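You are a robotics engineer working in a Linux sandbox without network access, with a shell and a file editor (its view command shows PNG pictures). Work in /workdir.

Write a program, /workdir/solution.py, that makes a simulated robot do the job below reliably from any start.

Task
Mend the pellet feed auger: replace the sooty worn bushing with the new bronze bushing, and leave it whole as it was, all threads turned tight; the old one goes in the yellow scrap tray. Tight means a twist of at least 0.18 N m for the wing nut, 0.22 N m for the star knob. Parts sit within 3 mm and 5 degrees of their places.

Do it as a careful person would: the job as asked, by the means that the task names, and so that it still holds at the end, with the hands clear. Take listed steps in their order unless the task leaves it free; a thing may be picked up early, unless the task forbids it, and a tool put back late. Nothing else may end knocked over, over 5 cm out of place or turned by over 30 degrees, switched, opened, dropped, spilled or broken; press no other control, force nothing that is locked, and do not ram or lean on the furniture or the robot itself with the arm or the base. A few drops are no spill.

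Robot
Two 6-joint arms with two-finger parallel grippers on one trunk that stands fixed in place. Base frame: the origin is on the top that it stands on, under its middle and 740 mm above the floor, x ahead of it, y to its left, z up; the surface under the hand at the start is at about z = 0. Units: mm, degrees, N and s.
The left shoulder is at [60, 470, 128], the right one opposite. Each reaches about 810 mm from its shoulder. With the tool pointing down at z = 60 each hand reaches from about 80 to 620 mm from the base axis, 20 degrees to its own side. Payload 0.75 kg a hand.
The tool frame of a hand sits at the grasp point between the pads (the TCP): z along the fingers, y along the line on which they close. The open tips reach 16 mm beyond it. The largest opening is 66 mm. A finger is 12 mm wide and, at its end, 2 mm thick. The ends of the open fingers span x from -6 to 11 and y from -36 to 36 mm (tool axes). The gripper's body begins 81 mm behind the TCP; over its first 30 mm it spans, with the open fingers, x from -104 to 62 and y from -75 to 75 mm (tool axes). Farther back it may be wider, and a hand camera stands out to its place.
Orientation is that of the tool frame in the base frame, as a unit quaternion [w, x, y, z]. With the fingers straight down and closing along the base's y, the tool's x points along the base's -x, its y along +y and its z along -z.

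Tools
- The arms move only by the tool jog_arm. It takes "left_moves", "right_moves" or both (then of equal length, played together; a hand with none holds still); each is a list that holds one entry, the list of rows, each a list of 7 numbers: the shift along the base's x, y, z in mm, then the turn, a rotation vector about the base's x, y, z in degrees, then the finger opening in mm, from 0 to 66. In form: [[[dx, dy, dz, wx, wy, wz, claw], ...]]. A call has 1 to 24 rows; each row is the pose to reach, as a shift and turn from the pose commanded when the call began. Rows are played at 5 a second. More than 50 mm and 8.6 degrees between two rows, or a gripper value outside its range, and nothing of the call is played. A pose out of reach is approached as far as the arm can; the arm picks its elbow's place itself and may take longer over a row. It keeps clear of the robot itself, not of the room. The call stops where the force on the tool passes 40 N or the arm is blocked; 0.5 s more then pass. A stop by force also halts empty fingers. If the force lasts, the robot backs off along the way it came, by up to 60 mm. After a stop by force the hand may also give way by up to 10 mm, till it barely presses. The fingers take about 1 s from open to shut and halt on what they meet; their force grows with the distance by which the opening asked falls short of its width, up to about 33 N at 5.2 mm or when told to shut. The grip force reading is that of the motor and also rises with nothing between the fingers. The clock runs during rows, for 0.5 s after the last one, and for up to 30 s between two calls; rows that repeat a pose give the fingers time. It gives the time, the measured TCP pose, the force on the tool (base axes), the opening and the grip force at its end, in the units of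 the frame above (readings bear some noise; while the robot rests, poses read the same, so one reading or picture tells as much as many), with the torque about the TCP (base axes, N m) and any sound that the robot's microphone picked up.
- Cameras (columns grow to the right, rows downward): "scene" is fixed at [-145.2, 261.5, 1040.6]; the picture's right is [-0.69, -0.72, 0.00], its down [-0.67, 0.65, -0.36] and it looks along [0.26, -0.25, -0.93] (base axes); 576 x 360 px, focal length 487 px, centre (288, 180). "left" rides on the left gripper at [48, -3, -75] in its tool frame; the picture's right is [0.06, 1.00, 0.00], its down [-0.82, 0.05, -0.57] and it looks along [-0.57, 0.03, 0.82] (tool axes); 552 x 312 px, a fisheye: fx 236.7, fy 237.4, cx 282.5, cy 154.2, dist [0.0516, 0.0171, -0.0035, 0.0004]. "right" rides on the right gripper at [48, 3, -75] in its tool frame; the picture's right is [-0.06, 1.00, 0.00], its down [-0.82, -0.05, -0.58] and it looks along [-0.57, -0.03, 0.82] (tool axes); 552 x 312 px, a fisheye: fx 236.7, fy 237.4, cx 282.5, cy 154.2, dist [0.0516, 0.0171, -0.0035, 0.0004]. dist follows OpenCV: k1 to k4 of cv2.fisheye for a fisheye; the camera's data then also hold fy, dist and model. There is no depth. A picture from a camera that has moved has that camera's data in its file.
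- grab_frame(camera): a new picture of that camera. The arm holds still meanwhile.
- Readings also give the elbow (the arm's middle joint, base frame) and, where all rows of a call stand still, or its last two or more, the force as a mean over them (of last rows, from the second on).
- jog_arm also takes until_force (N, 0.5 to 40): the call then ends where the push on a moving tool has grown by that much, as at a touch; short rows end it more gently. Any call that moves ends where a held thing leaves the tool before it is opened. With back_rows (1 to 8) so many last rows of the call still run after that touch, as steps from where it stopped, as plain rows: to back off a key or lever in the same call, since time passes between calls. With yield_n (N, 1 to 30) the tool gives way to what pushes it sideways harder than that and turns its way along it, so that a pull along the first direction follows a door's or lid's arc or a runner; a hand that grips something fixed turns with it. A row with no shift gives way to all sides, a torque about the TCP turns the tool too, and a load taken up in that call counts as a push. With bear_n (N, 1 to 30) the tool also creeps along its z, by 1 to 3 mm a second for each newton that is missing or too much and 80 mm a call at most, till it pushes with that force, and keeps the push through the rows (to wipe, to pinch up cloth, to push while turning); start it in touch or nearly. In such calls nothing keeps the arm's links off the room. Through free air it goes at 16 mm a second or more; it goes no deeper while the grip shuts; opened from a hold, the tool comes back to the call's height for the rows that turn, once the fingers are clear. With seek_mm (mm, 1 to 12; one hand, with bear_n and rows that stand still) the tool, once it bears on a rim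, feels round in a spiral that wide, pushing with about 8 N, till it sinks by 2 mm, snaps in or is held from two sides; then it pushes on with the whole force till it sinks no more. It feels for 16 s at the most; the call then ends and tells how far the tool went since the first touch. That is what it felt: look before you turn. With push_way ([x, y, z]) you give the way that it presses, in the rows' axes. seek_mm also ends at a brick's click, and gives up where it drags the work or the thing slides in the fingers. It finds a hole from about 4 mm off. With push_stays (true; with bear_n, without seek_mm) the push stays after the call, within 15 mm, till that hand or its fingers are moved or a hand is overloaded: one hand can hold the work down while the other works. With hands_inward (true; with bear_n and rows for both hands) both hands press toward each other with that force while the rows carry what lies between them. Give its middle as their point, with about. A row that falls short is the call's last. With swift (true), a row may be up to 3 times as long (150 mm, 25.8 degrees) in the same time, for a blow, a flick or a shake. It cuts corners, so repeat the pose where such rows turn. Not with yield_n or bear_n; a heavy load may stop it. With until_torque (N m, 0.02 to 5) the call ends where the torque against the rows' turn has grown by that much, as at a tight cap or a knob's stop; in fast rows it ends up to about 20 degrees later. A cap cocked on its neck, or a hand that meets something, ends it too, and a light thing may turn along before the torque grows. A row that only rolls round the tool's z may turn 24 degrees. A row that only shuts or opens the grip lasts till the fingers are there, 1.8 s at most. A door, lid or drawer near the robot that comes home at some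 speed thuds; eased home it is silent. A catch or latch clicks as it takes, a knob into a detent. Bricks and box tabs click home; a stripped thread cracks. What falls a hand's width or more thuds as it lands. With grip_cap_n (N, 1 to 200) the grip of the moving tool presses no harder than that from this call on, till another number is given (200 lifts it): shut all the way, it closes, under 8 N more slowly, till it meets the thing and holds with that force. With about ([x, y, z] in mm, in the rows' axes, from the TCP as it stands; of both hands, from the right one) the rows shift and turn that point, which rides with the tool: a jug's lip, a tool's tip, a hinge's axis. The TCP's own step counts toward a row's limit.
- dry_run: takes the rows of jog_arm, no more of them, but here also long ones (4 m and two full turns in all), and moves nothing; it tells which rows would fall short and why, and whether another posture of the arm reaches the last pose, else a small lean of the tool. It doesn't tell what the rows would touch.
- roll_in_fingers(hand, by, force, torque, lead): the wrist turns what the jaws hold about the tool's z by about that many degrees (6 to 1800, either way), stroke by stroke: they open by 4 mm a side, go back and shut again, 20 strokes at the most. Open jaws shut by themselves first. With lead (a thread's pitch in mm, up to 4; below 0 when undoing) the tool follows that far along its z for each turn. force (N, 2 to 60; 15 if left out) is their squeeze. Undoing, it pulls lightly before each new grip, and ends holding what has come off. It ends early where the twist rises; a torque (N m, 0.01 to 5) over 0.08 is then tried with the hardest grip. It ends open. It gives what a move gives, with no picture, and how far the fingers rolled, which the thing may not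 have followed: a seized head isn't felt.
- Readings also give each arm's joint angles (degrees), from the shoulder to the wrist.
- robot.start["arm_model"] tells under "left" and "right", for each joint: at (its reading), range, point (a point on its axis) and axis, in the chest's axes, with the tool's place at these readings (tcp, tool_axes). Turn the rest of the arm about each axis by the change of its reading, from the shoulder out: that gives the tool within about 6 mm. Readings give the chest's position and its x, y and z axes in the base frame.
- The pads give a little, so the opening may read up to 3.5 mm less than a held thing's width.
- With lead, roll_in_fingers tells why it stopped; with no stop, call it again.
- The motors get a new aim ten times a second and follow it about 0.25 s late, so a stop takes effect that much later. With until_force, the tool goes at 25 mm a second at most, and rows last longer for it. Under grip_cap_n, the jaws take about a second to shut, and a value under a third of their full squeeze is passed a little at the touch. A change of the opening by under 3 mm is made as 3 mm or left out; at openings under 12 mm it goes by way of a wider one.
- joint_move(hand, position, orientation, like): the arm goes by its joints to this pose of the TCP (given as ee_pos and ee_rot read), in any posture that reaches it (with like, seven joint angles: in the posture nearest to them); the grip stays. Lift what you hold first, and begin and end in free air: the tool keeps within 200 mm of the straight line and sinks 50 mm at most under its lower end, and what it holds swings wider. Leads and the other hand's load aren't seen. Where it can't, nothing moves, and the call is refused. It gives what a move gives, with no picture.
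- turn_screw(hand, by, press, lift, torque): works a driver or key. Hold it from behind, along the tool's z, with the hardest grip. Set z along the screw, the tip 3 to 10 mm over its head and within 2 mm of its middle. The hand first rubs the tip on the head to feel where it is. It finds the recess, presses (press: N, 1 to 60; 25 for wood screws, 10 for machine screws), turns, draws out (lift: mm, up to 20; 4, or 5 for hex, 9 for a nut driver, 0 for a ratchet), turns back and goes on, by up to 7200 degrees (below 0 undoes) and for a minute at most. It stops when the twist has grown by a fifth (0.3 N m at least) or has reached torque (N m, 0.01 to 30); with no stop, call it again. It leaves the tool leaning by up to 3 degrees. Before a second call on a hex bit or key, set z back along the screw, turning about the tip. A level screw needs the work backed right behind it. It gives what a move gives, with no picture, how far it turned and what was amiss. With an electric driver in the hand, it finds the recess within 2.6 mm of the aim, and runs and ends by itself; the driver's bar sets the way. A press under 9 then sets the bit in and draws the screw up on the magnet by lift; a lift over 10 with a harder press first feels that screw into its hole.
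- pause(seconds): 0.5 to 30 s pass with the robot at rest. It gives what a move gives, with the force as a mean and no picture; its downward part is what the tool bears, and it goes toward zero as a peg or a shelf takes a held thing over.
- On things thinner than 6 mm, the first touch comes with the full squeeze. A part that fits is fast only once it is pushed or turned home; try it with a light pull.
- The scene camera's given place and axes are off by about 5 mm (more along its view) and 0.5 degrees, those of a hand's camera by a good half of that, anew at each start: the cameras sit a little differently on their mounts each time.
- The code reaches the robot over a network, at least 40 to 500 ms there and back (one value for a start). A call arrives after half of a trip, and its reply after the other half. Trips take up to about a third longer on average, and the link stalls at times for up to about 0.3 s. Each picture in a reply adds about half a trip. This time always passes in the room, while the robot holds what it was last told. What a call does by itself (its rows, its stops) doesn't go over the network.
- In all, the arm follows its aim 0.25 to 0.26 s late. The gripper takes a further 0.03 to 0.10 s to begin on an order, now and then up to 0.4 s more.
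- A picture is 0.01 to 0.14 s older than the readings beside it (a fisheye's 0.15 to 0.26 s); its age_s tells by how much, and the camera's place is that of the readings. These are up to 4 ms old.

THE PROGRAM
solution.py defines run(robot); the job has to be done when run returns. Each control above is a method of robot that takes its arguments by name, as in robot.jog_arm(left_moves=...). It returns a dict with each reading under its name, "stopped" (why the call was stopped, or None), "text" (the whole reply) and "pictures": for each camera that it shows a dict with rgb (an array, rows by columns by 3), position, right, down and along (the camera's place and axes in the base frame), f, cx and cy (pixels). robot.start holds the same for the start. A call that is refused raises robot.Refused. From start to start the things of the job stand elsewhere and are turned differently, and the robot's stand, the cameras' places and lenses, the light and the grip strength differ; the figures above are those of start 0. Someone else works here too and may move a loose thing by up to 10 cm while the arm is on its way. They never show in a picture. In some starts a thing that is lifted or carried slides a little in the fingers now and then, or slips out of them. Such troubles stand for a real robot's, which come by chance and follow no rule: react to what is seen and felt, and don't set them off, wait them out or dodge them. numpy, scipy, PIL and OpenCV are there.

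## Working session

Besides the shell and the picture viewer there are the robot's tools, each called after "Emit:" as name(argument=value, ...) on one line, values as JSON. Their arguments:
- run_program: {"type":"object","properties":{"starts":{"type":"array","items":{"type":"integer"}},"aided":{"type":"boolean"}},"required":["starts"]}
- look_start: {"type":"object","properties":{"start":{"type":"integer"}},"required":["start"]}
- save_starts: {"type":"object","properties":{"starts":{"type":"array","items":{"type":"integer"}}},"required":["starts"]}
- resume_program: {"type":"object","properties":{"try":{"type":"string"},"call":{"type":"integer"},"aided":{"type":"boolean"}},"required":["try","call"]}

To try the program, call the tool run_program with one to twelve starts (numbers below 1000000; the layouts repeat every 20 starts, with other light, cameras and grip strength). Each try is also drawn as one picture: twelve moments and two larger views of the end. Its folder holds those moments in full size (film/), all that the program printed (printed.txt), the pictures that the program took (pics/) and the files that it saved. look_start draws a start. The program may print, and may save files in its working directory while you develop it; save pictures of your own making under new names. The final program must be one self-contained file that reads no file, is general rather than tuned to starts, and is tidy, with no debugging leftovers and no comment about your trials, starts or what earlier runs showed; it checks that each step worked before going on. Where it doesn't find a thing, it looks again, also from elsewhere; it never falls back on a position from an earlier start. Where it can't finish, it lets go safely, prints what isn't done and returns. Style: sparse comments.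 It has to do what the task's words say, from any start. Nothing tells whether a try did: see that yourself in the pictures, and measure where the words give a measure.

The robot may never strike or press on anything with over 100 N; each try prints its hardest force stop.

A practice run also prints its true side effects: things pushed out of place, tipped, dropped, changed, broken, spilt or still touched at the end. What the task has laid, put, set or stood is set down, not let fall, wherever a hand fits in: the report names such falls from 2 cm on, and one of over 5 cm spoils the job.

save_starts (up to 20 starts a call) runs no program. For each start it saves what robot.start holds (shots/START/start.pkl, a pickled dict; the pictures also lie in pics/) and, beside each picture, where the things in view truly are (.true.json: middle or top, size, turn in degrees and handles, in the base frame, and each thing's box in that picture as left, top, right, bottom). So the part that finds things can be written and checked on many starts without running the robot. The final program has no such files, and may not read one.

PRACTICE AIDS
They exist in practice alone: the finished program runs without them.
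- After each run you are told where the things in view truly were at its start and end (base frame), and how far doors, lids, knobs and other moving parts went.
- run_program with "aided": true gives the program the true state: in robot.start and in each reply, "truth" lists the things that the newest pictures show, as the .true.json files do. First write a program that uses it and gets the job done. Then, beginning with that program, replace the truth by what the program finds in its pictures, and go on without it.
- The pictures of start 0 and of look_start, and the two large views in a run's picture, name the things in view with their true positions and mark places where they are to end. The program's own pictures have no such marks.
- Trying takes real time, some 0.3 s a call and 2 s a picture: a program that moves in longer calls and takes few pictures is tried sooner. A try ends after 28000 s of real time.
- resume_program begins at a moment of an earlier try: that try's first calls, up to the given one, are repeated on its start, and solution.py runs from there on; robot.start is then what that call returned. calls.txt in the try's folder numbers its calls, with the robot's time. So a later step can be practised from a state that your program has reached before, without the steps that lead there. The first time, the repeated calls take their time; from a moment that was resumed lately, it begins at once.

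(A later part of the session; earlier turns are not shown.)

```bash
cd /workdir && cat src/10_geom.py src/20_vision.py
```

```text
"""Mends the pellet feed auger: strips it, swaps the bushing and builds it up again."""
import collections
import functools
import itertools

import cv2
import numpy as np
from scipy.spatial.transform import Rotation

X, Y, Z = np.eye(3)
DOWN = np.diag([-1.0, 1.0, -1.0])


def rot(w):
    return cv2.Rodrigues(np.radians(np.asarray(w, float)))[0]


def rotvec(R):
    return Rotation.from_matrix(R).as_rotvec(degrees=True)


def pose(R=np.eye(3), p=(0, 0, 0)):
    T = np.eye(4)
    T[:3, :3], T[:3, 3] = R, p
    return T


def inv(T):
    return pose(T[:3, :3].T, -T[:3, :3].T @ T[:3, 3])


def carry(T, P):
    return np.asarray(P, float) @ T[:3, :3].T + T[:3, 3]


def carry_all(poses, P):
    return np.asarray(P, float) @ poses[:, :3, :3].transpose(0, 2, 1) + poses[:, None, :3, 3]


def nudge(T, d):
    """T, or a stack of poses, shifted by d[:3] and turned by d[3:] about its own origin, in its parent's axes."""
    T = np.array(T)
    T[..., :3, :3] = rot(d[3:]) @ T[..., :3, :3]
    T[..., :3, 3] += d[:3]
    return T


def gap(A, B):
    """The nudge that takes B to A."""
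    return np.r_[A[:3, 3] - B[:3, 3], rotvec(A[:3, :3] @ B[:3, :3].T)]


def raised(T, dz):
    return pose(p=Z * dz) @ T


def rolled(T, angle):
    return T @ pose(rot(Z * angle))


def upright(p, yaw=0.0):
    return pose(rot(Z * yaw), p)


def hand_pose(p, yaw, lean=0.0):
    """Fingers down at p; a positive lean takes the wrist away from the camera's side."""
    return pose(rot(Z * yaw) @ rot(Y * lean) @ DOWN, p)


def yaw_of(T):
    return np.degrees(np.arctan2(-T[0, 1], T[1, 1]))


def heading(v):
    return np.degrees(np.arctan2(v[1], v[0]))


def tilt_of(T):
    return np.degrees(np.arccos(np.clip(T[2, 2], -1, 1)))


def wrap(a, period=360.0):
    return (a + period / 2) % period - period / 2


def square(reach, step):
    """A grid of shifts in a plane."""
    return np.mgrid[-reach:reach + 1e-6:step, -reach:reach + 1e-6:step].reshape(2, -1).T


def norm(v):
    return float(np.linalg.norm(v))


class Chain:
    """The joint chain of one arm, as the motors read it."""

    def __init__(self, model, chest):
        self.live = [i for i, a in enumerate(model["axis"]) if norm(a) > 0.5]
        self.at = np.array(model["at"])[self.live]
        self.points = np.array(model["point"])[self.live] + chest
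        axes = np.array(model["axis"])[self.live]
        self.axes = axes / np.linalg.norm(axes, axis=1)[:, None]
        self.limits = np.array(model["range"], float)[self.live]
        self.tool = pose(Rotation.from_matrix(np.array(model["tool_axes"]).T).as_matrix(), np.array(model["tcp"]) + chest)
        tool, axes, points = self.links(np.zeros(6))
        self.sense = np.sign(axes[0, 2])
        self.bones = points[2] - points[1], norm(points[4] - points[2]), norm(tool[:3, 3] - points[4])

    def links(self, q):
        """The tool's pose, and each joint's axis and a point on it."""
        R, p, axes, points = np.eye(3), np.zeros(3), np.zeros((6, 3)), np.zeros((6, 3))
        for i, turn in enumerate(q - self.at):
            axes[i], points[i] = R @ self.axes[i], R @ self.points[i] + p
            R = R @ rot(self.axes[i] * turn)
            p = points[i] - R @ self.points[i]
        return pose(R, p) @ self.tool, axes, points

    def forward(self, q):
        return self.links(q)[0]

    def inverse(self, goals):
        """Joint angles for a stack of poses, with the elbow up; one that is too far gets a stretched elbow."""
        upper, fore, hand = self.bones
        x, y, z = (goals[:, :3, 3] - hand * goals[:, :3, 2] - self.points[1]).T
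        crook, upper = np.arctan2(upper[0], upper[2]), norm(upper)
        bend = np.arccos(np.clip((x * x + y * y + z * z - upper ** 2 - fore ** 2) / (2 * upper * fore), -1, 1))
        swing = np.arctan2(y, x)
        stoop = np.arctan2(np.hypot(x, y), z) - np.arctan2(fore * np.sin(bend), upper + fore * np.cos(bend))
        M = Rotation.from_euler("ZY", np.c_[swing, stoop + bend]).inv().as_matrix() @ goals[:, :3, :3]
        return np.degrees(np.c_[self.sense * swing, stoop - crook, bend + crook, self.sense * np.arctan2(M[:, 1, 2], M[:, 0, 2]),
                                np.arccos(np.clip(M[:, 2, 2], -1, 1)), self.sense * np.arctan2(M[:, 2, 1], -M[:, 2, 0])])

    def solve(self, goal, q):
        """Joint angles near q for the goal, or None."""
        q = np.array(q, float)
        for _ in range(25):
            T, axes, points = self.links(q)
            e = gap(goal, T)
            if np.abs(e).max() < 0.01:
                return q
            J = np.vstack([np.radians(np.cross(axes, T[:3, 3] - points).T), axes.T])
            step = np.linalg.solve(J.T @ J + 1e-4 * np.eye(6), J.T @ e)
            q += step * min(1.0, 25 / np.abs(step[:5]).max())
        return None


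FINGER = np.array([(-34, 9, -72), (-22.4, 5.7, -40), (-2, 0, 16), (7.7, 0, 16), (7.7, 2.1, 16), (14.8, 17.4, -20),
                   (20, 19, -24), (20, 75, -24), (0, 95, -60), (-34, 60, -72)])
FINGER_EDGES = [((5.4, 0.06, 15.95), (-2.0, 0.06, 16.02), np.linspace(0.1, 0.75, 6)),
                ((-2.0, 0.06, 16.02), (-22.45, 5.73, -40), np.linspace(0.08, 0.9, 22)),
                ((15.94, 19.81, -25), (7.72, 2.1, 16), np.linspace(0.25, 0.92, 16))]


class View:
    """One picture with its lens."""

    def __init__(self, picture):
        self.rgb = picture["rgb"]
        self.height, self.width = self.rgb.shape[:2]
        self.f = np.array([picture["f"], picture.get("fy", picture["f"])])
        self.c = np.array([picture["cx"], picture["cy"]]) - 0.5
        self.k = picture.get("dist")
        axes = np.array([picture["right"], picture["down"], picture["along"]]).T
        self.read = pose(Rotation.from_matrix(axes).as_matrix(), picture["position"])
        self.pose = self.read
        self.lab = cv2.GaussianBlur(cv2.cvtColor(self.rgb.astype(np.float32) / 255, cv2.COLOR_RGB2LAB), (0, 0), 0.6)
        self.masked = np.zeros((self.height, self.width), bool)

    def pixels(self, P, camera=None):
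        C = carry(inv(self.pose if camera is None else camera), P)
        if self.k is None:
            return C[..., :2] / np.maximum(C[..., 2:], 1e-3) * self.f + self.c
        r = np.hypot(C[..., 0], C[..., 1]) + 1e-9
        t = np.arctan2(r, C[..., 2])
        return C[..., :2] * (t * self.stretch(t) / r)[..., None] * self.f + self.c

    def stretch(self, t):
        t2, k = t * t, self.k
        return 1 + t2 * (k[0] + t2 * (k[1] + t2 * (k[2] + t2 * k[3])))

    def rays(self, uv):
        """Unit rays in the camera's own axes."""
        m = (np.asarray(uv, float) - self.c) / self.f
        r = np.hypot(m[..., 0], m[..., 1]) + 1e-9
        t = np.arctan(r)
        if self.k is not None:
            for _ in range(8):
                t = r / self.stretch(t)
        return np.concatenate([m * (np.sin(t) / r)[..., None], np.cos(t)[..., None]], -1)

    def on_level(self, uv, z):
        d = self.rays(uv) @ self.pose[:3, :3].T
        return self.pose[:3, 3] + d * ((z - self.pose[2, 3]) / np.minimum(d[..., 2:], -1e-3))

    def sample(self, uv, image=None):
        uv = np.atleast_2d(uv).astype(np.float32)
        flat = uv.reshape(-1, uv.shape[-2], 2)
        out = cv2.remap(self.lab if image is None else image, flat[..., 0], flat[..., 1], cv2.INTER_CUBIC,
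                        borderMode=cv2.BORDER_REPLICATE)
        return out.reshape(uv.shape[:-1] + out.shape[2:])

    def clear(self, uv):
        i = np.round(uv).astype(int)
        ok = (i[..., 0] >= 0) & (i[..., 0] < self.width) & (i[..., 1] >= 0) & (i[..., 1] < self.height)
        ok[ok] = ~self.masked[i[ok][:, 1], i[ok][:, 0]]
        return ok

    def mask_fingers(self, mount, opening):
        t = np.linspace(0, 1, 8, endpoint=False)[:, None, None]
        outline = (FINGER + t * (np.roll(FINGER, -1, 0) - FINGER)).transpose(1, 0, 2).reshape(-1, 3) + Y * opening / 2
        mask = np.zeros((self.height, self.width), np.uint8)
        for side in (-1, 1):
            cv2.fillPoly(mask, [np.round(self.pixels(outline * (1, side, 1), mount)).astype(np.int32)], 1)
        rows, cols = np.mgrid[:self.height, :self.width]
        mask[np.hypot(cols - self.c[0], rows - self.c[1]) > 1.13 * self.f[0]] = 1
        mask[[0, -1]] = 1
        self.masked = cv2.dilate(mask, np.ones((5, 5), np.uint8)) > 0

    def project_edges(self, P, along, camera):
        uv = self.pixels(P, camera)
        t = self.pixels(P + 0.2 * along, camera) - uv
        length = np.linalg.norm(t, axis=1) + 1e-9
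        return uv, np.c_[t[:, 1], -t[:, 0]] / length[:, None], length * 5

    def edges_near(self, uv, normal, reach, rising=False):
        """Offsets and strengths of the three strongest edges along each normal."""
        t = np.arange(-reach - 1, reach + 1.1, 0.5)
        line = uv[:, None] + t[None, :, None] * normal[:, None]
        side = np.c_[-normal[:, 1], normal[:, 0]][:, None]
        profile = sum(self.sample(line + k * side) for k in (-1, 0, 1)) / 3
        slope = profile[:, 2:] - profile[:, :-2]
        g = np.maximum(slope[..., 0], 0) if rising else np.linalg.norm(slope, axis=2)
        a, b, c = g[:, :-2], g[:, 1:-1], g[:, 2:]
        peak = np.where((b > a) & (b >= c), b, 0)
        offset = t[2:-2] + 0.25 * (a - c) / np.minimum(a - 2 * b + c, -1e-6)
        best = np.argsort(-peak, 1)[:, :3]
        return np.take_along_axis(offset, best, 1), np.take_along_axis(peak, best, 1)

    def contrasts(self):
        """For each of 12 directions, how much of an edge lies across it at each pixel."""
        gx, gy = (cv2.Sobel(self.lab, cv2.CV_32F, i, 1 - i) / 8 for i in (1, 0))
        maps = []
        for a in np.arange(12) * np.pi / 12:
            c, s = np.cos(a), np.sin(a)
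            g = np.clip(np.linalg.norm(gx * c + gy * s, axis=2) - np.linalg.norm(gy * c - gx * s, axis=2), 0, None)
            g = np.where(self.masked, 0.1, g / (g + 2)).astype(np.float32)
            maps.append(cv2.GaussianBlur(g, (0, 0), 1.5))
        return np.array(maps)

    def contrast(self, P, along, camera, shifts):
        """The mean contrast that these edges meet when moved by each of the shifts, in pixels."""
        uv, normal, _ = self.project_edges(P, along, camera)
        bins = np.round(np.arctan2(normal[:, 1], normal[:, 0]) / np.pi * 12).astype(int) % 12
        x, y = (np.clip(np.round(uv[:, i] + shifts[:, i, None]).astype(int), 0, size - 1) for i, size in enumerate((self.width, self.height)))
        return self.contrasts[bins, y, x].mean(1)

    def best_turn(self, P, along, camera, reach):
        """The turn of the camera, by up to reach pixels, that lays these edges on the most contrast."""
        shifts, middle = square(reach, 1), np.median(self.pixels(P, camera), 0)
        best = shifts[self.contrast(P, along, camera, shifts).argmax()]
        return pose(rot(np.degrees(np.cross(self.rays(middle + best), self.rays(middle)))))


class Solid:
    """An upright prism: a round one, or one over a polygon. Plain solids hide edges but offer none."""

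    def __init__(self, z0, z1, centre=(0, 0), radius=None, outline=None, plain=False, bore=0.0, rims=(0, 1), uprights=True):
        self.z, self.centre, self.radius, self.bore = (z0, z1), np.array(centre, float), radius, bore
        self.outline = None if outline is None else np.array(outline, float) + self.centre
        self.plain, self.rims, self.uprights = plain, rims, uprights

    def edges(self, eye, step):
        points, along = [], []

        def line(a, b):
            a, b = np.array(a, float), np.array(b, float)
            n = max(1, round(norm(b - a) / step))
            points.append(a + (np.arange(n)[:, None] + 0.5) / n * (b - a))
            along.append(np.tile((b - a) / norm(b - a), (n, 1)))

        def circle(radius, z):
            a = np.linspace(0, 2 * np.pi, max(12, int(2 * np.pi * radius / step)), endpoint=False)
            points.append(np.c_[self.centre + radius * np.c_[np.cos(a), np.sin(a)], 0 * a + z])
            along.append(np.c_[-np.sin(a), np.cos(a), 0 * a])

        for z in (self.z[i] for i in self.rims):
            if self.outline is None:
                circle(self.radius, z)
            else:
                for a, b in zip(self.outline, np.roll(self.outline, -1, 0)):
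                    line((*a, z), (*b, z))
        if self.bore:
            circle(self.bore, self.z[int(eye[2] > self.z[0])])
        corners = self.outline
        if corners is None:
            d = eye[:2] - self.centre
            a = np.arctan2(d[1], d[0]) + np.array([-1, 1]) * np.arccos(min(1, self.radius / (norm(d) + 1e-6)))
            corners = self.centre + self.radius * np.c_[np.cos(a), np.sin(a)]
        elif self.radius:
            facing = np.linalg.det(np.stack([np.roll(corners, -1, 0) - corners, eye[:2] - corners], 1)) > 0
            corners = corners[facing != np.roll(facing, 1)]
        for c in corners if self.uprights else ():
            line((*c, self.z[0]), (*c, self.z[1]))
        return np.vstack(points), np.vstack(along)

    def points(self, step=6.0):
        """Points all over its walls and its top."""
        if self.outline is None:
            a = np.linspace(0, 2 * np.pi, max(8, int(2 * np.pi * self.radius / step)), endpoint=False)
            rim = self.centre + self.radius * np.c_[np.cos(a), np.sin(a)]
        else:
            rim = np.vstack([np.linspace(a, b, 1 + int(norm(b - a) / step), endpoint=False)
                             for a, b in zip(self.outline, np.roll(self.outline, -1, 0))])
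        top = np.mgrid[rim[:, 0].min():rim[:, 0].max():step * 1.5, rim[:, 1].min():rim[:, 1].max():step * 1.5].reshape(2, -1).T
        if self.outline is None:
            top = top[np.linalg.norm(top - self.centre, axis=1) < self.radius]
        levels = np.linspace(*self.z, 2 + int((self.z[1] - self.z[0]) / step / 2))
        return np.vstack([np.c_[xy, np.full(len(xy), z)] for xy, z in [(top, self.z[1]), *((rim, z) for z in levels)]])

    def hides(self, P, eye, skin=0.3):
        D = eye - P
        D = np.where(np.abs(D) < 1e-6, 1e-6, D)
        a, b = (self.z[0] + skin - P[:, 2]) / D[:, 2], (self.z[1] - skin - P[:, 2]) / D[:, 2]
        near, far = np.maximum(np.minimum(a, b), 0), np.minimum(np.maximum(a, b), 1)
        if self.radius is None:
            a = (self.outline.min(0) + skin - P[:, :2]) / D[:, :2]
            b = (self.outline.max(0) - skin - P[:, :2]) / D[:, :2]
            return np.minimum(far, np.maximum(a, b).min(1)) > np.maximum(near, np.minimum(a, b).max(1))
        o = P[:, :2] - self.centre
        A, B = (D[:, :2] ** 2).sum(1), (o * D[:, :2]).sum(1)
        root = np.sqrt(np.maximum(B * B - A * ((o * o).sum(1) - (self.radius - skin) ** 2), 0))
        return np.minimum(far, (root - B) / A) > np.maximum(near, (-root - B) / A)


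class Wire:
    """An edge that hides nothing."""

    plain = False

    def __init__(self, points):
        self.points = np.array(points, float)

    def edges(self, eye, step):
        along = np.gradient(self.points, axis=0)
        return self.points, along / np.linalg.norm(along, axis=1)[:, None]

    def hides(self, P, eye, skin):
        return np.zeros(len(P), bool)


def ring(radius, z0, z1, centre=(0, 0), **options):
    """A round solid of which only the top rim shows."""
    return Solid(z0, z1, centre, radius, rims=(1,), uprights=False, **options)


def block(x0, x1, y0, y1, z0, z1, **options):
    return Solid(z0, z1, outline=[(x0, y0), (x1, y0), (x1, y1), (x0, y1)], **options)


def lobed(count, radius, depth, points):
    a = np.linspace(0, 2 * np.pi, count * points, endpoint=False)
    return (radius - depth * (1 - np.cos(count * a)) / 2)[:, None] * np.c_[np.cos(a), np.sin(a)]


def rounded(x, y, radius):
    a = np.radians([0, 45, 90])
    corner = np.c_[x - radius + radius * np.cos(a), y - radius + radius * np.sin(a)]
    return np.vstack([corner, corner[::-1] * (-1, 1), -corner, corner[::-1] * (1, -1)])


def seen_edges(view, solids, camera, others=(), step=2.0):
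    """Edge points of the solids that this camera sees; others are (solids, their pose in the same frame)."""
    eye = camera[:3, 3]
    P, along = (np.vstack(a) for a in zip(*(s.edges(eye, step) for s in solids if not s.plain)))
    uv, normal, length = view.project_edges(P, along, camera)
    ok = view.clear(uv) & (length > 0.2)
    for shape, T in [(solids, np.eye(4)), *others]:
        local, local_eye = carry(inv(T), P), carry(inv(T), eye)
        for s in shape:
            ok &= ~s.hides(local, local_eye, 0.3 if shape is solids else -0.5)
    return P[ok], along[ok]


def fit_edges(view, edges, camera_at, prior, reaches, noise=1.2, rising=False, start=0.0):
    """Fits the parameters d of camera_at(d) so that edges(camera) meet the picture's.

    Gives d, its covariance, the share of edge points that were met, and their number."""
    d, weight = np.zeros(len(prior)) + start, np.linalg.inv(prior)
    spread, share, count = prior, 0.0, 0
    for reach in reaches:
        camera = camera_at(d)
        P, along = edges(camera)
        if len(P) < 8:
            return d, prior, 0.0, 0
        uv, normal, _ = view.project_edges(P, along, camera)
        offset, strength = view.edges_near(uv, normal, reach, rising)
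        w = np.clip((strength - 1) / 5, 0, 1) / (1 + (offset / max(reach / 3, 0.6)) ** 2) ** 2
        e, w = offset[np.arange(len(P)), w.argmax(1)], w.max(1)
        J = np.array([((view.pixels(P, camera_at(d + 0.01 * unit)) - uv) * normal).sum(1) * 100 for unit in np.eye(len(d))]).T
        spread = np.linalg.inv(J.T @ (J * w[:, None]) / noise ** 2 + weight)
        d = d + spread @ (J.T @ (w * e) / noise ** 2 - weight @ d)
        share, count = float(np.mean((np.abs(e) < 0.9) & (w > 0.08))), len(P)
    return d, spread, share, count


def fit_part(view, shape, guess, spread, reaches, others=(), camera=None, step=1.5):
    """The pose near the guess at which the shape's edges meet the picture's, and the share that do."""
    camera = view.pose if camera is None else camera
    around = [(solids, inv(guess) @ T) for solids, T in others]
    d, _, share, _ = fit_edges(view, lambda eye: seen_edges(view, shape, eye, around, step),
                               lambda d: inv(nudge(guess, d)) @ camera, spread, reaches, 0.8)
    return nudge(guess, d), share


def slide_into_place(views, shape, guess, shifts):
    """The guess, slid by that one of the level shifts with which the shape's edges meet the most contrast, and that contrast."""
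    shifts, score = np.c_[shifts, np.zeros(len(shifts))], np.zeros(len(shifts))
    for view in views:
        camera = inv(guess) @ view.pose
        P, along = seen_edges(view, shape, camera)
        if len(P) >= 8:
            middle = carry(guess, P.mean(0))
            score += view.contrast(P, along, camera, view.pixels(middle + shifts) - view.pixels(middle))
    return pose(p=shifts[score.argmax()]) @ guess, score.max()
```

```bash
cd /workdir && cat src/30_model.py src/40_robot.py
```

```text
def cloud(solids):
    return np.vstack([s.points() for s in solids])


class Kind:
    """How a part looks and is held: pinch is the pads' height over its foot, period the turn between like grips.

    For a part that has tipped over, fallen gives the pinch and width, sides the edges, rests the tilts and spins."""

    def __init__(self, edges, bulk, pinch, width, period, pitch=0.0, travel=0.0, fallen=None, sides=None, rests=()):
        self.edges, self.bulk, self.points = edges, bulk, cloud(bulk)
        self.low, self.high = self.points.min(0), self.points.max(0)
        self.pinch, self.width, self.period, self.pitch, self.travel = pinch, width, period, pitch, travel
        self.fallen, self.sides, self.rests = fallen, sides or edges, [(0, 0), *rests]

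    def shape(self, tilt):
        return self.sides if tilt > 30 else self.edges

    def grip(self, T):
        """The pinch, the width and the opening to come with, for the part at T."""
        pinch, width = self.fallen if tilt_of(T) > 30 else (self.pinch, self.width)
        return pinch, width, min(66.0, width + 20)

    def laid(self, tilt, spin=0.0):
        """Its pose on the table when tilted so far, with its pinch over the origin."""
        T = pose(rot(Y * tilt) @ rot(Z * spin))
        body = cloud([s for s in self.bulk if s.radius] or self.bulk)
        return nudge(T, np.r_[-self.grip(T)[0] * T[0, 2], 0, -carry(T, body)[:, 2].min(), 0, 0, 0])

    def middle(self, T):
        return carry(T, Z * self.high[2] / 2)

    def floor(self, T):
        return carry(T, self.points)[:, 2].min()

    def holds(self, T, step, lean, along, cant):
        """Poses of a hand, in the frame of the part at T, that leans so far ahead and cants so far sideways."""
        pinch, tilt, turns = self.grip(T)[0], tilt_of(T), np.arange(0, 360, step)
        if tilt < 30:
            lift = (abs(lean) / 15 if self.pitch else max(-lean, 0) / 11) + abs(cant) / 3
            point = pose(rot(X * cant), (along, 0, pinch + lift))
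            hands = [T @ point @ hand_pose((0, 0, 0), turn, lean) for turn in turns]
        else:
            point = np.maximum(carry(T, Z * pinch), (-np.inf, -np.inf, max(self.floor(T), 0) + 5 + abs(lean) / 12))
            yaws = yaw_of(T) + turns if tilt > 150 else heading(T[:3, 2]) + np.array([0, 180])
            hands = [hand_pose(point, yaw, lean) for yaw in yaws]
        return inv(T) @ np.array(hands) @ pose(p=-Z * PADS)

    def rough_holds(self, T, opening):
        """Poses of a hand that gets the part at T between its fingers in any way at all, and their costs."""
        long, heights, hands, costs = self.high[0] > 33, carry(T, self.points)[:, 2], [], []
        yaws = yaw_of(T) + np.array([0, 15, -15, 180, 195, 165] if long else range(0, 360, 15))
        for yaw, lean, cant, along in itertools.product(yaws, range(-48, 49, 12), range(-24, 25, 8), (0, 28, -28, 55, -55) if long else (0,)):
            hand = hand_pose(self.middle(T) + along * T[:3, 0], yaw, lean) @ pose(rot(X * cant)) @ pose(p=-Z * PADS)
            hand = raised(hand, max(heights.min(), 0) + 1.5 - carry(hand, fingertips(opening))[:, 2].min())
            if carry(hand, Z * 16)[2] < heights.max() - 3:
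                hands.append(hand)
                costs.append(abs(lean) / 20 + abs(cant) / 8 + abs(along) / 20)
        return np.array(hands), np.array(costs)


def fingertips(opening):
    return [(x, y * opening / 2, 16) for x in (-2, 7.7) for y in (-1, 1)]


PADS = 12.0  # how far beyond the TCP the pads pinch
# The auger's frame: origin on the table under the shaft, x along the plate. Its chute may be on either side.
STUD = 55.0
STUD_THREAD, STUD_TOP, SHOULDER, SHAFT_THREAD, SHAFT_TOP = 116.0, 128.0, 136.0, 150.0, 164.0
HOUSING = [block(-85.4, 85.4, -60.3, 60.3, 0, 4), Solid(4, 80, radius=30.5, rims=()), block(-70, 70, -36, 36, 80, 94),
           block(-23.1, 23.1, -74.5, 74.5, 20, 61.3, plain=True), ring(10.4, 93, 94),
           *(ring(4.7, 4, 9.5, (70.2 * i, 45.2 * j)) for i in (-1, 1) for j in (-1, 1)),
           *(ring(6.85, 94, 106, (STUD * i, 0)) for i in (-1, 1)),
           *(Solid(106, STUD_TOP, (STUD * i, 0), 3, plain=True) for i in (-1, 1)),
           Solid(94, SHOULDER, radius=6, plain=True), Solid(SHOULDER, SHAFT_TOP, radius=4, plain=True)]
HOUSING_POINTS = cloud(HOUSING)
SEATED_PLATE = block(-70, 70, -20, 20, 106, 116)
TRAY = [ring(None, 0, 25, outline=rounded(64.5, 49.5, 8))]
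TRAY_POINTS = cloud([block(-65, 65, -50, -45, 0, 25), block(-65, 65, 45, 50, 0, 25),
                     block(-65, -60, -50, 50, 0, 25), block(60, 65, -50, 50, 0, 25)])
TRAY_FLOOR = 4.0
# The robot's post and its two bases, and a wall that may stand at either end of the table.
FIXTURES = np.vstack([cloud([Solid(0, 30, radius=45), Solid(0, 150, radius=25)]),
                      *(Solid(0, z, (60, y), r).points(10) for y in (-470, 470) for z, r in ((30, 100), (170, 50))),
                      list(itertools.product(range(0, 640, 20), (-605, 605), range(15, 500, 30)))])
# How each is spotted from afar: a colour, the level and half sizes of its patch, and the shape.
AUGER_MARK = "red", 113, (70, 20), HOUSING + [SEATED_PLATE]
TRAY_MARK = "yellow", 15, (65, 50), TRAY

ARC = np.radians(np.linspace(20, 170, 12))
WING = np.array([(7.3, 3.3), (14, 6.5), (17, 12.5), (16.5, 17.5), (14, 19.7), (9.5, 19.7), (7.3, 17.5), (6.7, 11)])
WING = np.vstack([np.linspace(a, b, 3, endpoint=False) for a, b in zip(WING, WING[1:])])
BUSHING = Kind([Solid(12, 24, radius=17, bore=6.4), Solid(0, 12, radius=10, bore=6.4, rims=(0,))],
               [Solid(12, 24, radius=17), Solid(0, 12, radius=10)], 19, 32, 15,
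               fallen=(18, 32), rests=((60, 0), (90, 0), (180, 0)))
PLATE = Kind([block(-70, 70, -20, 20, 0, 10), ring(6.8, 0, 10), *(ring(3.45, 0, 10, (STUD * i, 0)) for i in (-1, 1))],
             [block(-70, 70, -20, 20, 0, 10)], 6.5, 39.5, 180)
NUT = Kind([ring(7.04, 0, 11, bore=3.1),
            *(Wire(np.c_[i * (12 + 5.1 * np.cos(ARC)), 0 * ARC + 1.76 * j, 13.6 + 6.2 * np.sin(ARC)]) for i in (-1, 1) for j in (-1, 1))],
           [Solid(0, 11, radius=7), block(-17, 17, -2, 2, 4, 20)], 7.5, 12.5, 180, pitch=1.0, travel=6.3,
           fallen=(13.6, 32), rests=((90, 72), (90, 90), (90, 108)),
           sides=[Solid(0, 11, radius=6.6), *(Wire(np.insert(WING * (i, 1), 1, 0, 1)) for i in (-1, 1))])
GEAR = Kind([ring(24, 0, 14, outline=lobed(24, 28, 3.6, 2), bore=4.3)], [Solid(0, 14, radius=28)], 7.5, 53.2, 15,
            fallen=(7, 53.2), sides=[Solid(0, 14, radius=24, outline=lobed(24, 28, 3.6, 2), bore=4.3)], rests=((90, 0),))
KNOB = Kind([ring(14, 15, 28.5, outline=lobed(6, 16.85, 3.05, 10)), Solid(0, 15, radius=8, plain=True)],
            [Solid(16, 28.5, radius=16.5), Solid(0, 16, radius=8.5)], 20.5, 30, 60, pitch=1.25, travel=8.0,
            fallen=(21.7, 31), rests=((68, 30), (90, 30), (180, 0)),
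            sides=[Solid(16.2, 28.5, radius=15, outline=lobed(6, 16.5, 3.6, 10)), Solid(0, 16.2, radius=8.6, bore=4, rims=(0,))])


class Part:
    """One part. Its pose is in the auger's frame while it is on its pin, else in the base frame, or None if not known.

    Its gates are the heights at which it may catch on its way down the pin, each with the play that it has there."""

    def __init__(self, name, kind, seat, gates, colour=None, pinned=True):
        self.name, self.kind, self.seat, self.gates, self.colour = name, kind, upright(seat), gates, colour
        self.top = gates[0][0]
        self.pinned, self.pose, self.last_seen = pinned, self.seat if pinned else None, None
        self.lifted_at, self.threaded = 0.0, False

    def height(self):
        """How far above its seat it is on its pin."""
        return self.pose[2, 3] - self.seat[2, 3]

    def put_on(self, height, yaw):
        self.pinned, self.pose = True, upright(self.seat[:3, 3] + Z * np.clip(height, 0, self.kind.travel), yaw)

    def tilt(self):
        """How it lies, or lay before it was lifted."""
        return self.lifted_at if self.pose is None else tilt_of(self.pose)

    def lose(self, T):
        self.pinned, self.threaded, self.pose, self.last_seen = False, False, None, T[:3, 3]


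class Trouble(Exception):
    pass


class Calibration:
    """Kalman filter for the auger's place and, per arm, joint offsets, camera mount, base and local error."""

    def __init__(self):
        arm = np.r_[0.6, 0.6, 0.6, 2.5, 2.5, 2.5, [3.0] * 3, [0.35] * 3, [1.5] * 3, [0.4] * 3, [0.1] * 3]
        self.x = np.zeros(3 + 2 * len(arm))
        self.P = np.diag(np.r_[1.0, 1.0, 1.0, arm, arm] ** 2)
        self.first = {"left": 3, "right": 3 + len(arm)}
        self.local_spread = arm[15:] ** 2

    def auger(self, x=None):
        x = self.x if x is None else x
        return upright((x[0], x[1], 0), x[2])

    def suppose(self, T):
        """Starts anew from a rough place of the auger."""
        self.x[:3] = *T[:2, 3], yaw_of(T)
        self.P[:3], self.P[:, :3] = 0, 0
        self.P[:3, :3] = np.diag([22.0, 22.0, 5.0]) ** 2

    def age(self, hand, distance):
        """The local error fades as the hand moves on."""
        i = np.arange(15, 21) + self.first[hand]
        keep = np.exp(-distance / 150)
        self.x[i] *= keep
        self.P[i] *= keep
        self.P[:, i] *= keep
        self.P[i, i] += (1 - keep ** 2) * self.local_spread + self.local_spread * 0.05

    def observe(self, predict, fit):
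        """predict(x) gives a camera pose; fit(pose, covariance) gives its correction and covariance, or None."""
        T = predict(self.x)
        H = np.array([gap(predict(self.x + 0.01 * unit), T) * 100 for unit in np.eye(len(self.x))]).T
        S = H @ self.P @ H.T + np.diag([0.1] * 3 + [0.03] * 3) ** 2
        found = fit(T, S)
        if found is None:
            return False
        d, spread = found
        K = self.P @ H.T @ np.linalg.inv(S)
        step = K @ d
        self.x = self.x + step
        self.x = self.x + K @ (H @ step - gap(predict(self.x), T))
        self.P = self.P - K @ (S - spread) @ K.T
        return True


class Arm:
    """One arm, moved in true poses: the readings corrected by the calibration."""

    # Short of the robot's own body, of a wall behind the shoulder, of the stretched elbow and of the wrist's flip.
    LIMITS = np.array([(-76, 76), (-18, 68), (27, 170), (-120, 120), (9, 123.5), (-171, 171)])
    HOME = np.array([0.0, -12, 80, 0, 112, 0])
    EASE = np.array([1.5, 5, 22, 10, 10, 10])
    FRICTION = np.array([0.15, 0.25, 0.55, 0.22, 0.28, 0.25])

    def __init__(self, robot, name, calibration):
        self.robot, self.name, self.cal = robot, name, calibration
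        start = robot.start
        self.chain = Chain(start["arm_model"][name], np.array(start["chest position"]))
        self.shoulder = self.chain.points[1]
        self.side = np.sign(self.shoulder[1])
        self.take(start)
        self.lens = inv(self.chain.forward(self.q)) @ View(start["pictures"][name]).read
        self.claw = 66.0
        self.learned = np.zeros((2, 6))
        self.lag = self.band(self.q).mean(0)
        self.adrift, self.calibrated = True, False
        self.load, self.grasp, self.shunned = None, None, []
        self.last_look = self.tool

    def take(self, reply):
        w, x, y, z = reply[self.name + "_ee_rot"]
        read = pose(Rotation.from_quat([x, y, z, w]).as_matrix(), reply[self.name + "_ee_pos"])
        coarse = np.array(reply[self.name + "_joint angles"])[self.chain.live]
        fine = self.chain.solve(read, coarse)
        self.q = coarse if fine is None else fine
        self.opening = reply[self.name + "_opening"]
        self.twist = -np.dot(reply[self.name + "_torque"], read[:3, 2])
        return reply

    def errors(self, x=None):
        first = self.cal.first[self.name]
        return (self.cal.x if x is None else x)[first:first + 21]

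    def tool_at(self, q, x=None):
        e = self.errors(x)
        return nudge(self.chain.forward(q + e[:6]), e[15:] + np.r_[e[12:15], 0, 0, 0])

    def mount(self, x=None):
        return nudge(self.lens, self.errors(x)[6:12])

    @property
    def tool(self):
        return self.tool_at(self.q)

    def as_read(self, goal):
        e = self.errors()
        return nudge(goal, -e[15:] - np.r_[e[12:15], 0, 0, 0])

    def joints(self, goal, q):
        """The joint readings near q that put the true tool at the goal, or None."""
        q = self.chain.solve(self.as_read(goal), q + self.errors()[:6])
        return None if q is None else q - self.errors()[:6]

    def postures(self, goals):
        return self.chain.inverse(self.as_read(goals)) - self.errors()[:6]

    def reach(self, goal, spare=0.0):
        """The joint readings for the goal, or None if they are beyond the limits."""
        q = self.postures(goal[None])[0]
        return q if self.strain(q) <= 1 + spare else None

    def strain(self, q):
        """0 well within the joints' limits, 1 at the nearest one."""
        return np.maximum(0, (1 - np.minimum(q - self.LIMITS[:, 0], self.LIMITS[:, 1] - q) / self.EASE).max(-1))

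    def band(self, q):
        """Command less reading of each joint as it turns down and as it turns up: its sag, less and plus its friction."""
        T, axes, points = self.chain.links(q)
        masses, load = np.array([points[2], points[4], T[:3, 3]]), np.zeros(6)
        for i in (1, 2):
            load[i] = axes[i] @ np.cross((0.6, 0.6, 0.4) @ (masses - points[i]), Z) / 500
        friction = self.FRICTION + (0, 0.5 * abs(load[1]), 0, 0, 0, 0)
        return 0.92 * load + np.array([-friction, friction]) + self.learned

    def send(self, rows, claw=None, **options):
        """Plays rows and keeps track of how far the command leads the joints."""
        claws = np.broadcast_to(self.claw if claw is None else claw, len(rows))
        poses = [np.eye(4), *(nudge(np.eye(4), row) for row in rows)]
        if any(norm(d[:3]) > 49 or norm(d[3:]) > 8.4 for d in map(gap, poses[1:], poses)):
            options["swift"] = True
        moves = [[float(v) for v in (*row, c)] for row, c in zip(rows, claws)]
        aim = nudge(self.chain.forward(self.q + self.lag), rows[-1])
        reply = self.take(self.robot.jog_arm(**{self.name + "_moves": [moves]}, **options))
        self.claw = float(claws[-1])
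        q = self.chain.solve(aim, self.q)
        if q is None or reply["stopped"] or "out of reach" in reply["text"]:
            self.lag, self.adrift = self.band(self.q).mean(0), True
        else:
            self.lag = q - self.q
        return reply

    def resync(self):
        """In free air: orders the pose that the arm is in, so that the command is known again."""
        aim = self.q + self.band(self.q).mean(0)
        T = self.chain.forward(aim)
        x, y, z, w = Rotation.from_matrix(T[:3, :3]).as_quat().tolist()
        try:
            self.take(self.robot.joint_move(hand=self.name, position=T[:3, 3].tolist(), orientation=[w, x, y, z]))
        except self.robot.Refused:
            return
        self.lag, self.adrift = aim - self.q, False

    def rest(self, seconds=0.5):
        before = self.q
        self.take(self.robot.pause(seconds=seconds))
        self.lag = self.lag + before - self.q

    def play(self, targets, claw=None, eager=1.0, learn=0.0, **options):
        """Plays joint targets, each joint led by its friction in the way that it goes. In free air it can learn that lead."""
        start, q, rows = self.chain.forward(self.q + self.lag), self.q, []
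        low, high = self.band(q)
        way = np.clip(2 * (self.lag - low) / np.maximum(high - low, 0.1) - 1, -1, 1)
        for new in targets:
            way = np.clip(way + (new - q) * 14, -1, 1)
            q = new
            low, high = self.band(q)
            rows.append(gap(self.chain.forward(q + (low + high + (high - low) * way * eager) / 2), start))
        reply = self.send(rows, claw, **options)
        if learn and not self.adrift:
            shares = np.clip([0.5 - way, 0.5 + way], 0, 1)
            self.learned = np.clip(self.learned + learn * shares * np.clip(q - self.q, -0.5, 0.5), -0.7, 0.7)
        return reply

    def follow(self, goals, claw=None, **options):
        targets = [self.q]
        for goal in goals:
            targets.append(self.joints(goal, targets[-1]))
            if targets[-1] is None:
                raise Trouble("a pose is out of reach")
        return self.play(targets[1:], claw, **options)

    def move(self, goal, speed=15.0, claw=None, **options):
        """Goes straight to the goal, by so many mm a row."""
        here = self.tool
        d = gap(goal, here)
        n = int(np.clip(np.ceil(max(norm(d[:3]) / speed, norm(d[3:]) / 7)), 1, 24))
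        return self.follow([nudge(here, d * (i + 1) / n) for i in range(n)], claw, **options)

    def travel(self, way, claw=None):
        """Goes through these joint poses, with a soft start and end."""
        way = np.vstack([self.q, way])
        shifts = np.linalg.norm(np.diff([self.tool_at(q)[:3, 3] for q in way], axis=0), axis=1)
        turns = np.abs(np.diff(way, axis=0))
        rows = np.r_[0, np.cumsum(np.c_[shifts / 30, turns / (6, 6, 6, 6, 6, 13), turns.sum(1) / 17].max(1) + 1e-6)]
        t = np.linspace(0, 1, int(np.ceil(rows[-1])) + 1)[1:]
        t = (t - 0.4 * np.sin(2 * np.pi * t) / (2 * np.pi)) * rows[-1]
        targets = np.transpose([np.interp(t, rows, joint) for joint in way.T])
        for first in range(0, len(targets), 24):
            reply = self.play(targets[first:first + 24], claw, learn=0.25)
            if reply["stopped"]:
                break
        return reply

    def settle(self, goal, side=0.7, height=1.5, tries=3):
        for _ in range(tries):
            e = gap(goal, self.tool)
            if norm(e[:2]) < side and abs(e[2]) < height and norm(e[3:]) < 1:
                return
            self.move(goal, 8, learn=0.6)

    def arrive(self, goal, side=0.8, height=1.0):
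        """As settle, for a pose that nothing should keep the hand from."""
        self.settle(goal, side, height, 4)
        e = gap(goal, self.tool)
        if norm(e[:2]) > 3.5 or abs(e[2]) > 4.5:
            self.adrift = True
            raise Trouble("the fingers are held up")

    def approach(self, goal):
        self.move(goal, 10, learn=0.6)
        self.arrive(goal)

    def grip(self, claw):
        return self.send([np.zeros(6)], claw)

    def release(self):
        """Stops pushing, then opens the fingers a little."""
        self.play([self.q, self.q], (self.claw, min(66, self.opening + 14)), eager=0)

    def look(self):
        self.rest()
        view = View(self.robot.grab_frame(camera=self.name)["pictures"][self.name])
        q = self.chain.solve(view.read @ inv(self.lens), self.q)
        view.q, view.opening = self.q if q is None else q, self.opening
        moved = gap(self.tool, self.last_look)
        self.cal.age(self.name, norm(moved[:3]) + norm(moved[3:]))
        self.last_look = self.tool
        self.place(view)
        return view

    def camera(self, view, x=None):
        return self.tool_at(view.q, x) @ self.mount(x)

    def place(self, view):
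        view.pose = self.camera(view)
        view.tool = self.tool_at(view.q)
        view.mask_fingers(self.mount(), view.opening)

    def fit_fingers(self, view):
        """Finds the camera's true place on the hand from the outline of the open fingers."""
        points, along = [], []
        for side in (-1, 1):
            for a, b, t in FINGER_EDGES:
                a, b = ((np.array(v) + Y * view.opening / 2) * (1, side, 1) for v in (a, b))
                points.append(a + t[:, None] * (b - a))
                along.append(np.tile(-side * (b - a) / norm(b - a), (len(t), 1)))
        edges = np.vstack(points), np.vstack(along)

        def fit(T, S):
            normal = view.project_edges(*edges, T)[1]
            shifts = np.mgrid[-11:12, -11:12, -11:12].reshape(3, -1).T * np.sqrt(np.diag(S)[:3]) / 3
            uv = view.pixels(edges[0] - shifts[:, None], T)
            finger, beside = (view.sample(uv + k * normal)[..., 0] for k in (-2, 2))
            shift = shifts[np.clip(beside - finger, 0, 35).sum(1).argmax()]
            d, spread, share, _ = fit_edges(view, lambda _: edges, lambda d: nudge(T, d), S, (5, 5, 4, 3, 2, 2), 0.6,
                                            rising=True, start=np.r_[shift, 0, 0, 0])
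            return (d, spread + np.diag([0.15] * 3 + [0.0] * 3) ** 2) if share > 0.7 else None

        ok = self.cal.observe(self.mount, fit)
        self.place(view)
        return ok

    def fit_auger(self, view, shape, others=(), wide=False, guess=None):
        """Corrects the calibration by the auger's edges; others are (solids, pose in the auger's frame)."""
        def edges(camera):
            return seen_edges(view, shape, camera, others, 2.5)

        def fit(T, S):
            start = T if guess is None else guess
            for reach in (32, 6) if wide else ():
                P, along = edges(start)
                if len(P) < 60:
                    return None
                start = start @ view.best_turn(P, along, start, reach)
            reaches = (9, 9, 7, 7, 5, 5, 4, 3, 3, 2, 2, 2) if wide else (4, 3, 3, 2, 2)
            d, spread, view.share, view.count = fit_edges(view, edges, lambda d: nudge(start, d), S, reaches)
            return (gap(nudge(start, d), T), spread) if view.share > 0.55 and view.count > 60 else None

        view.share = view.count = 0
        ok = self.cal.observe(lambda x: inv(self.cal.auger(x)) @ self.camera(view, x), fit)
        self.place(view)
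        return ok
```

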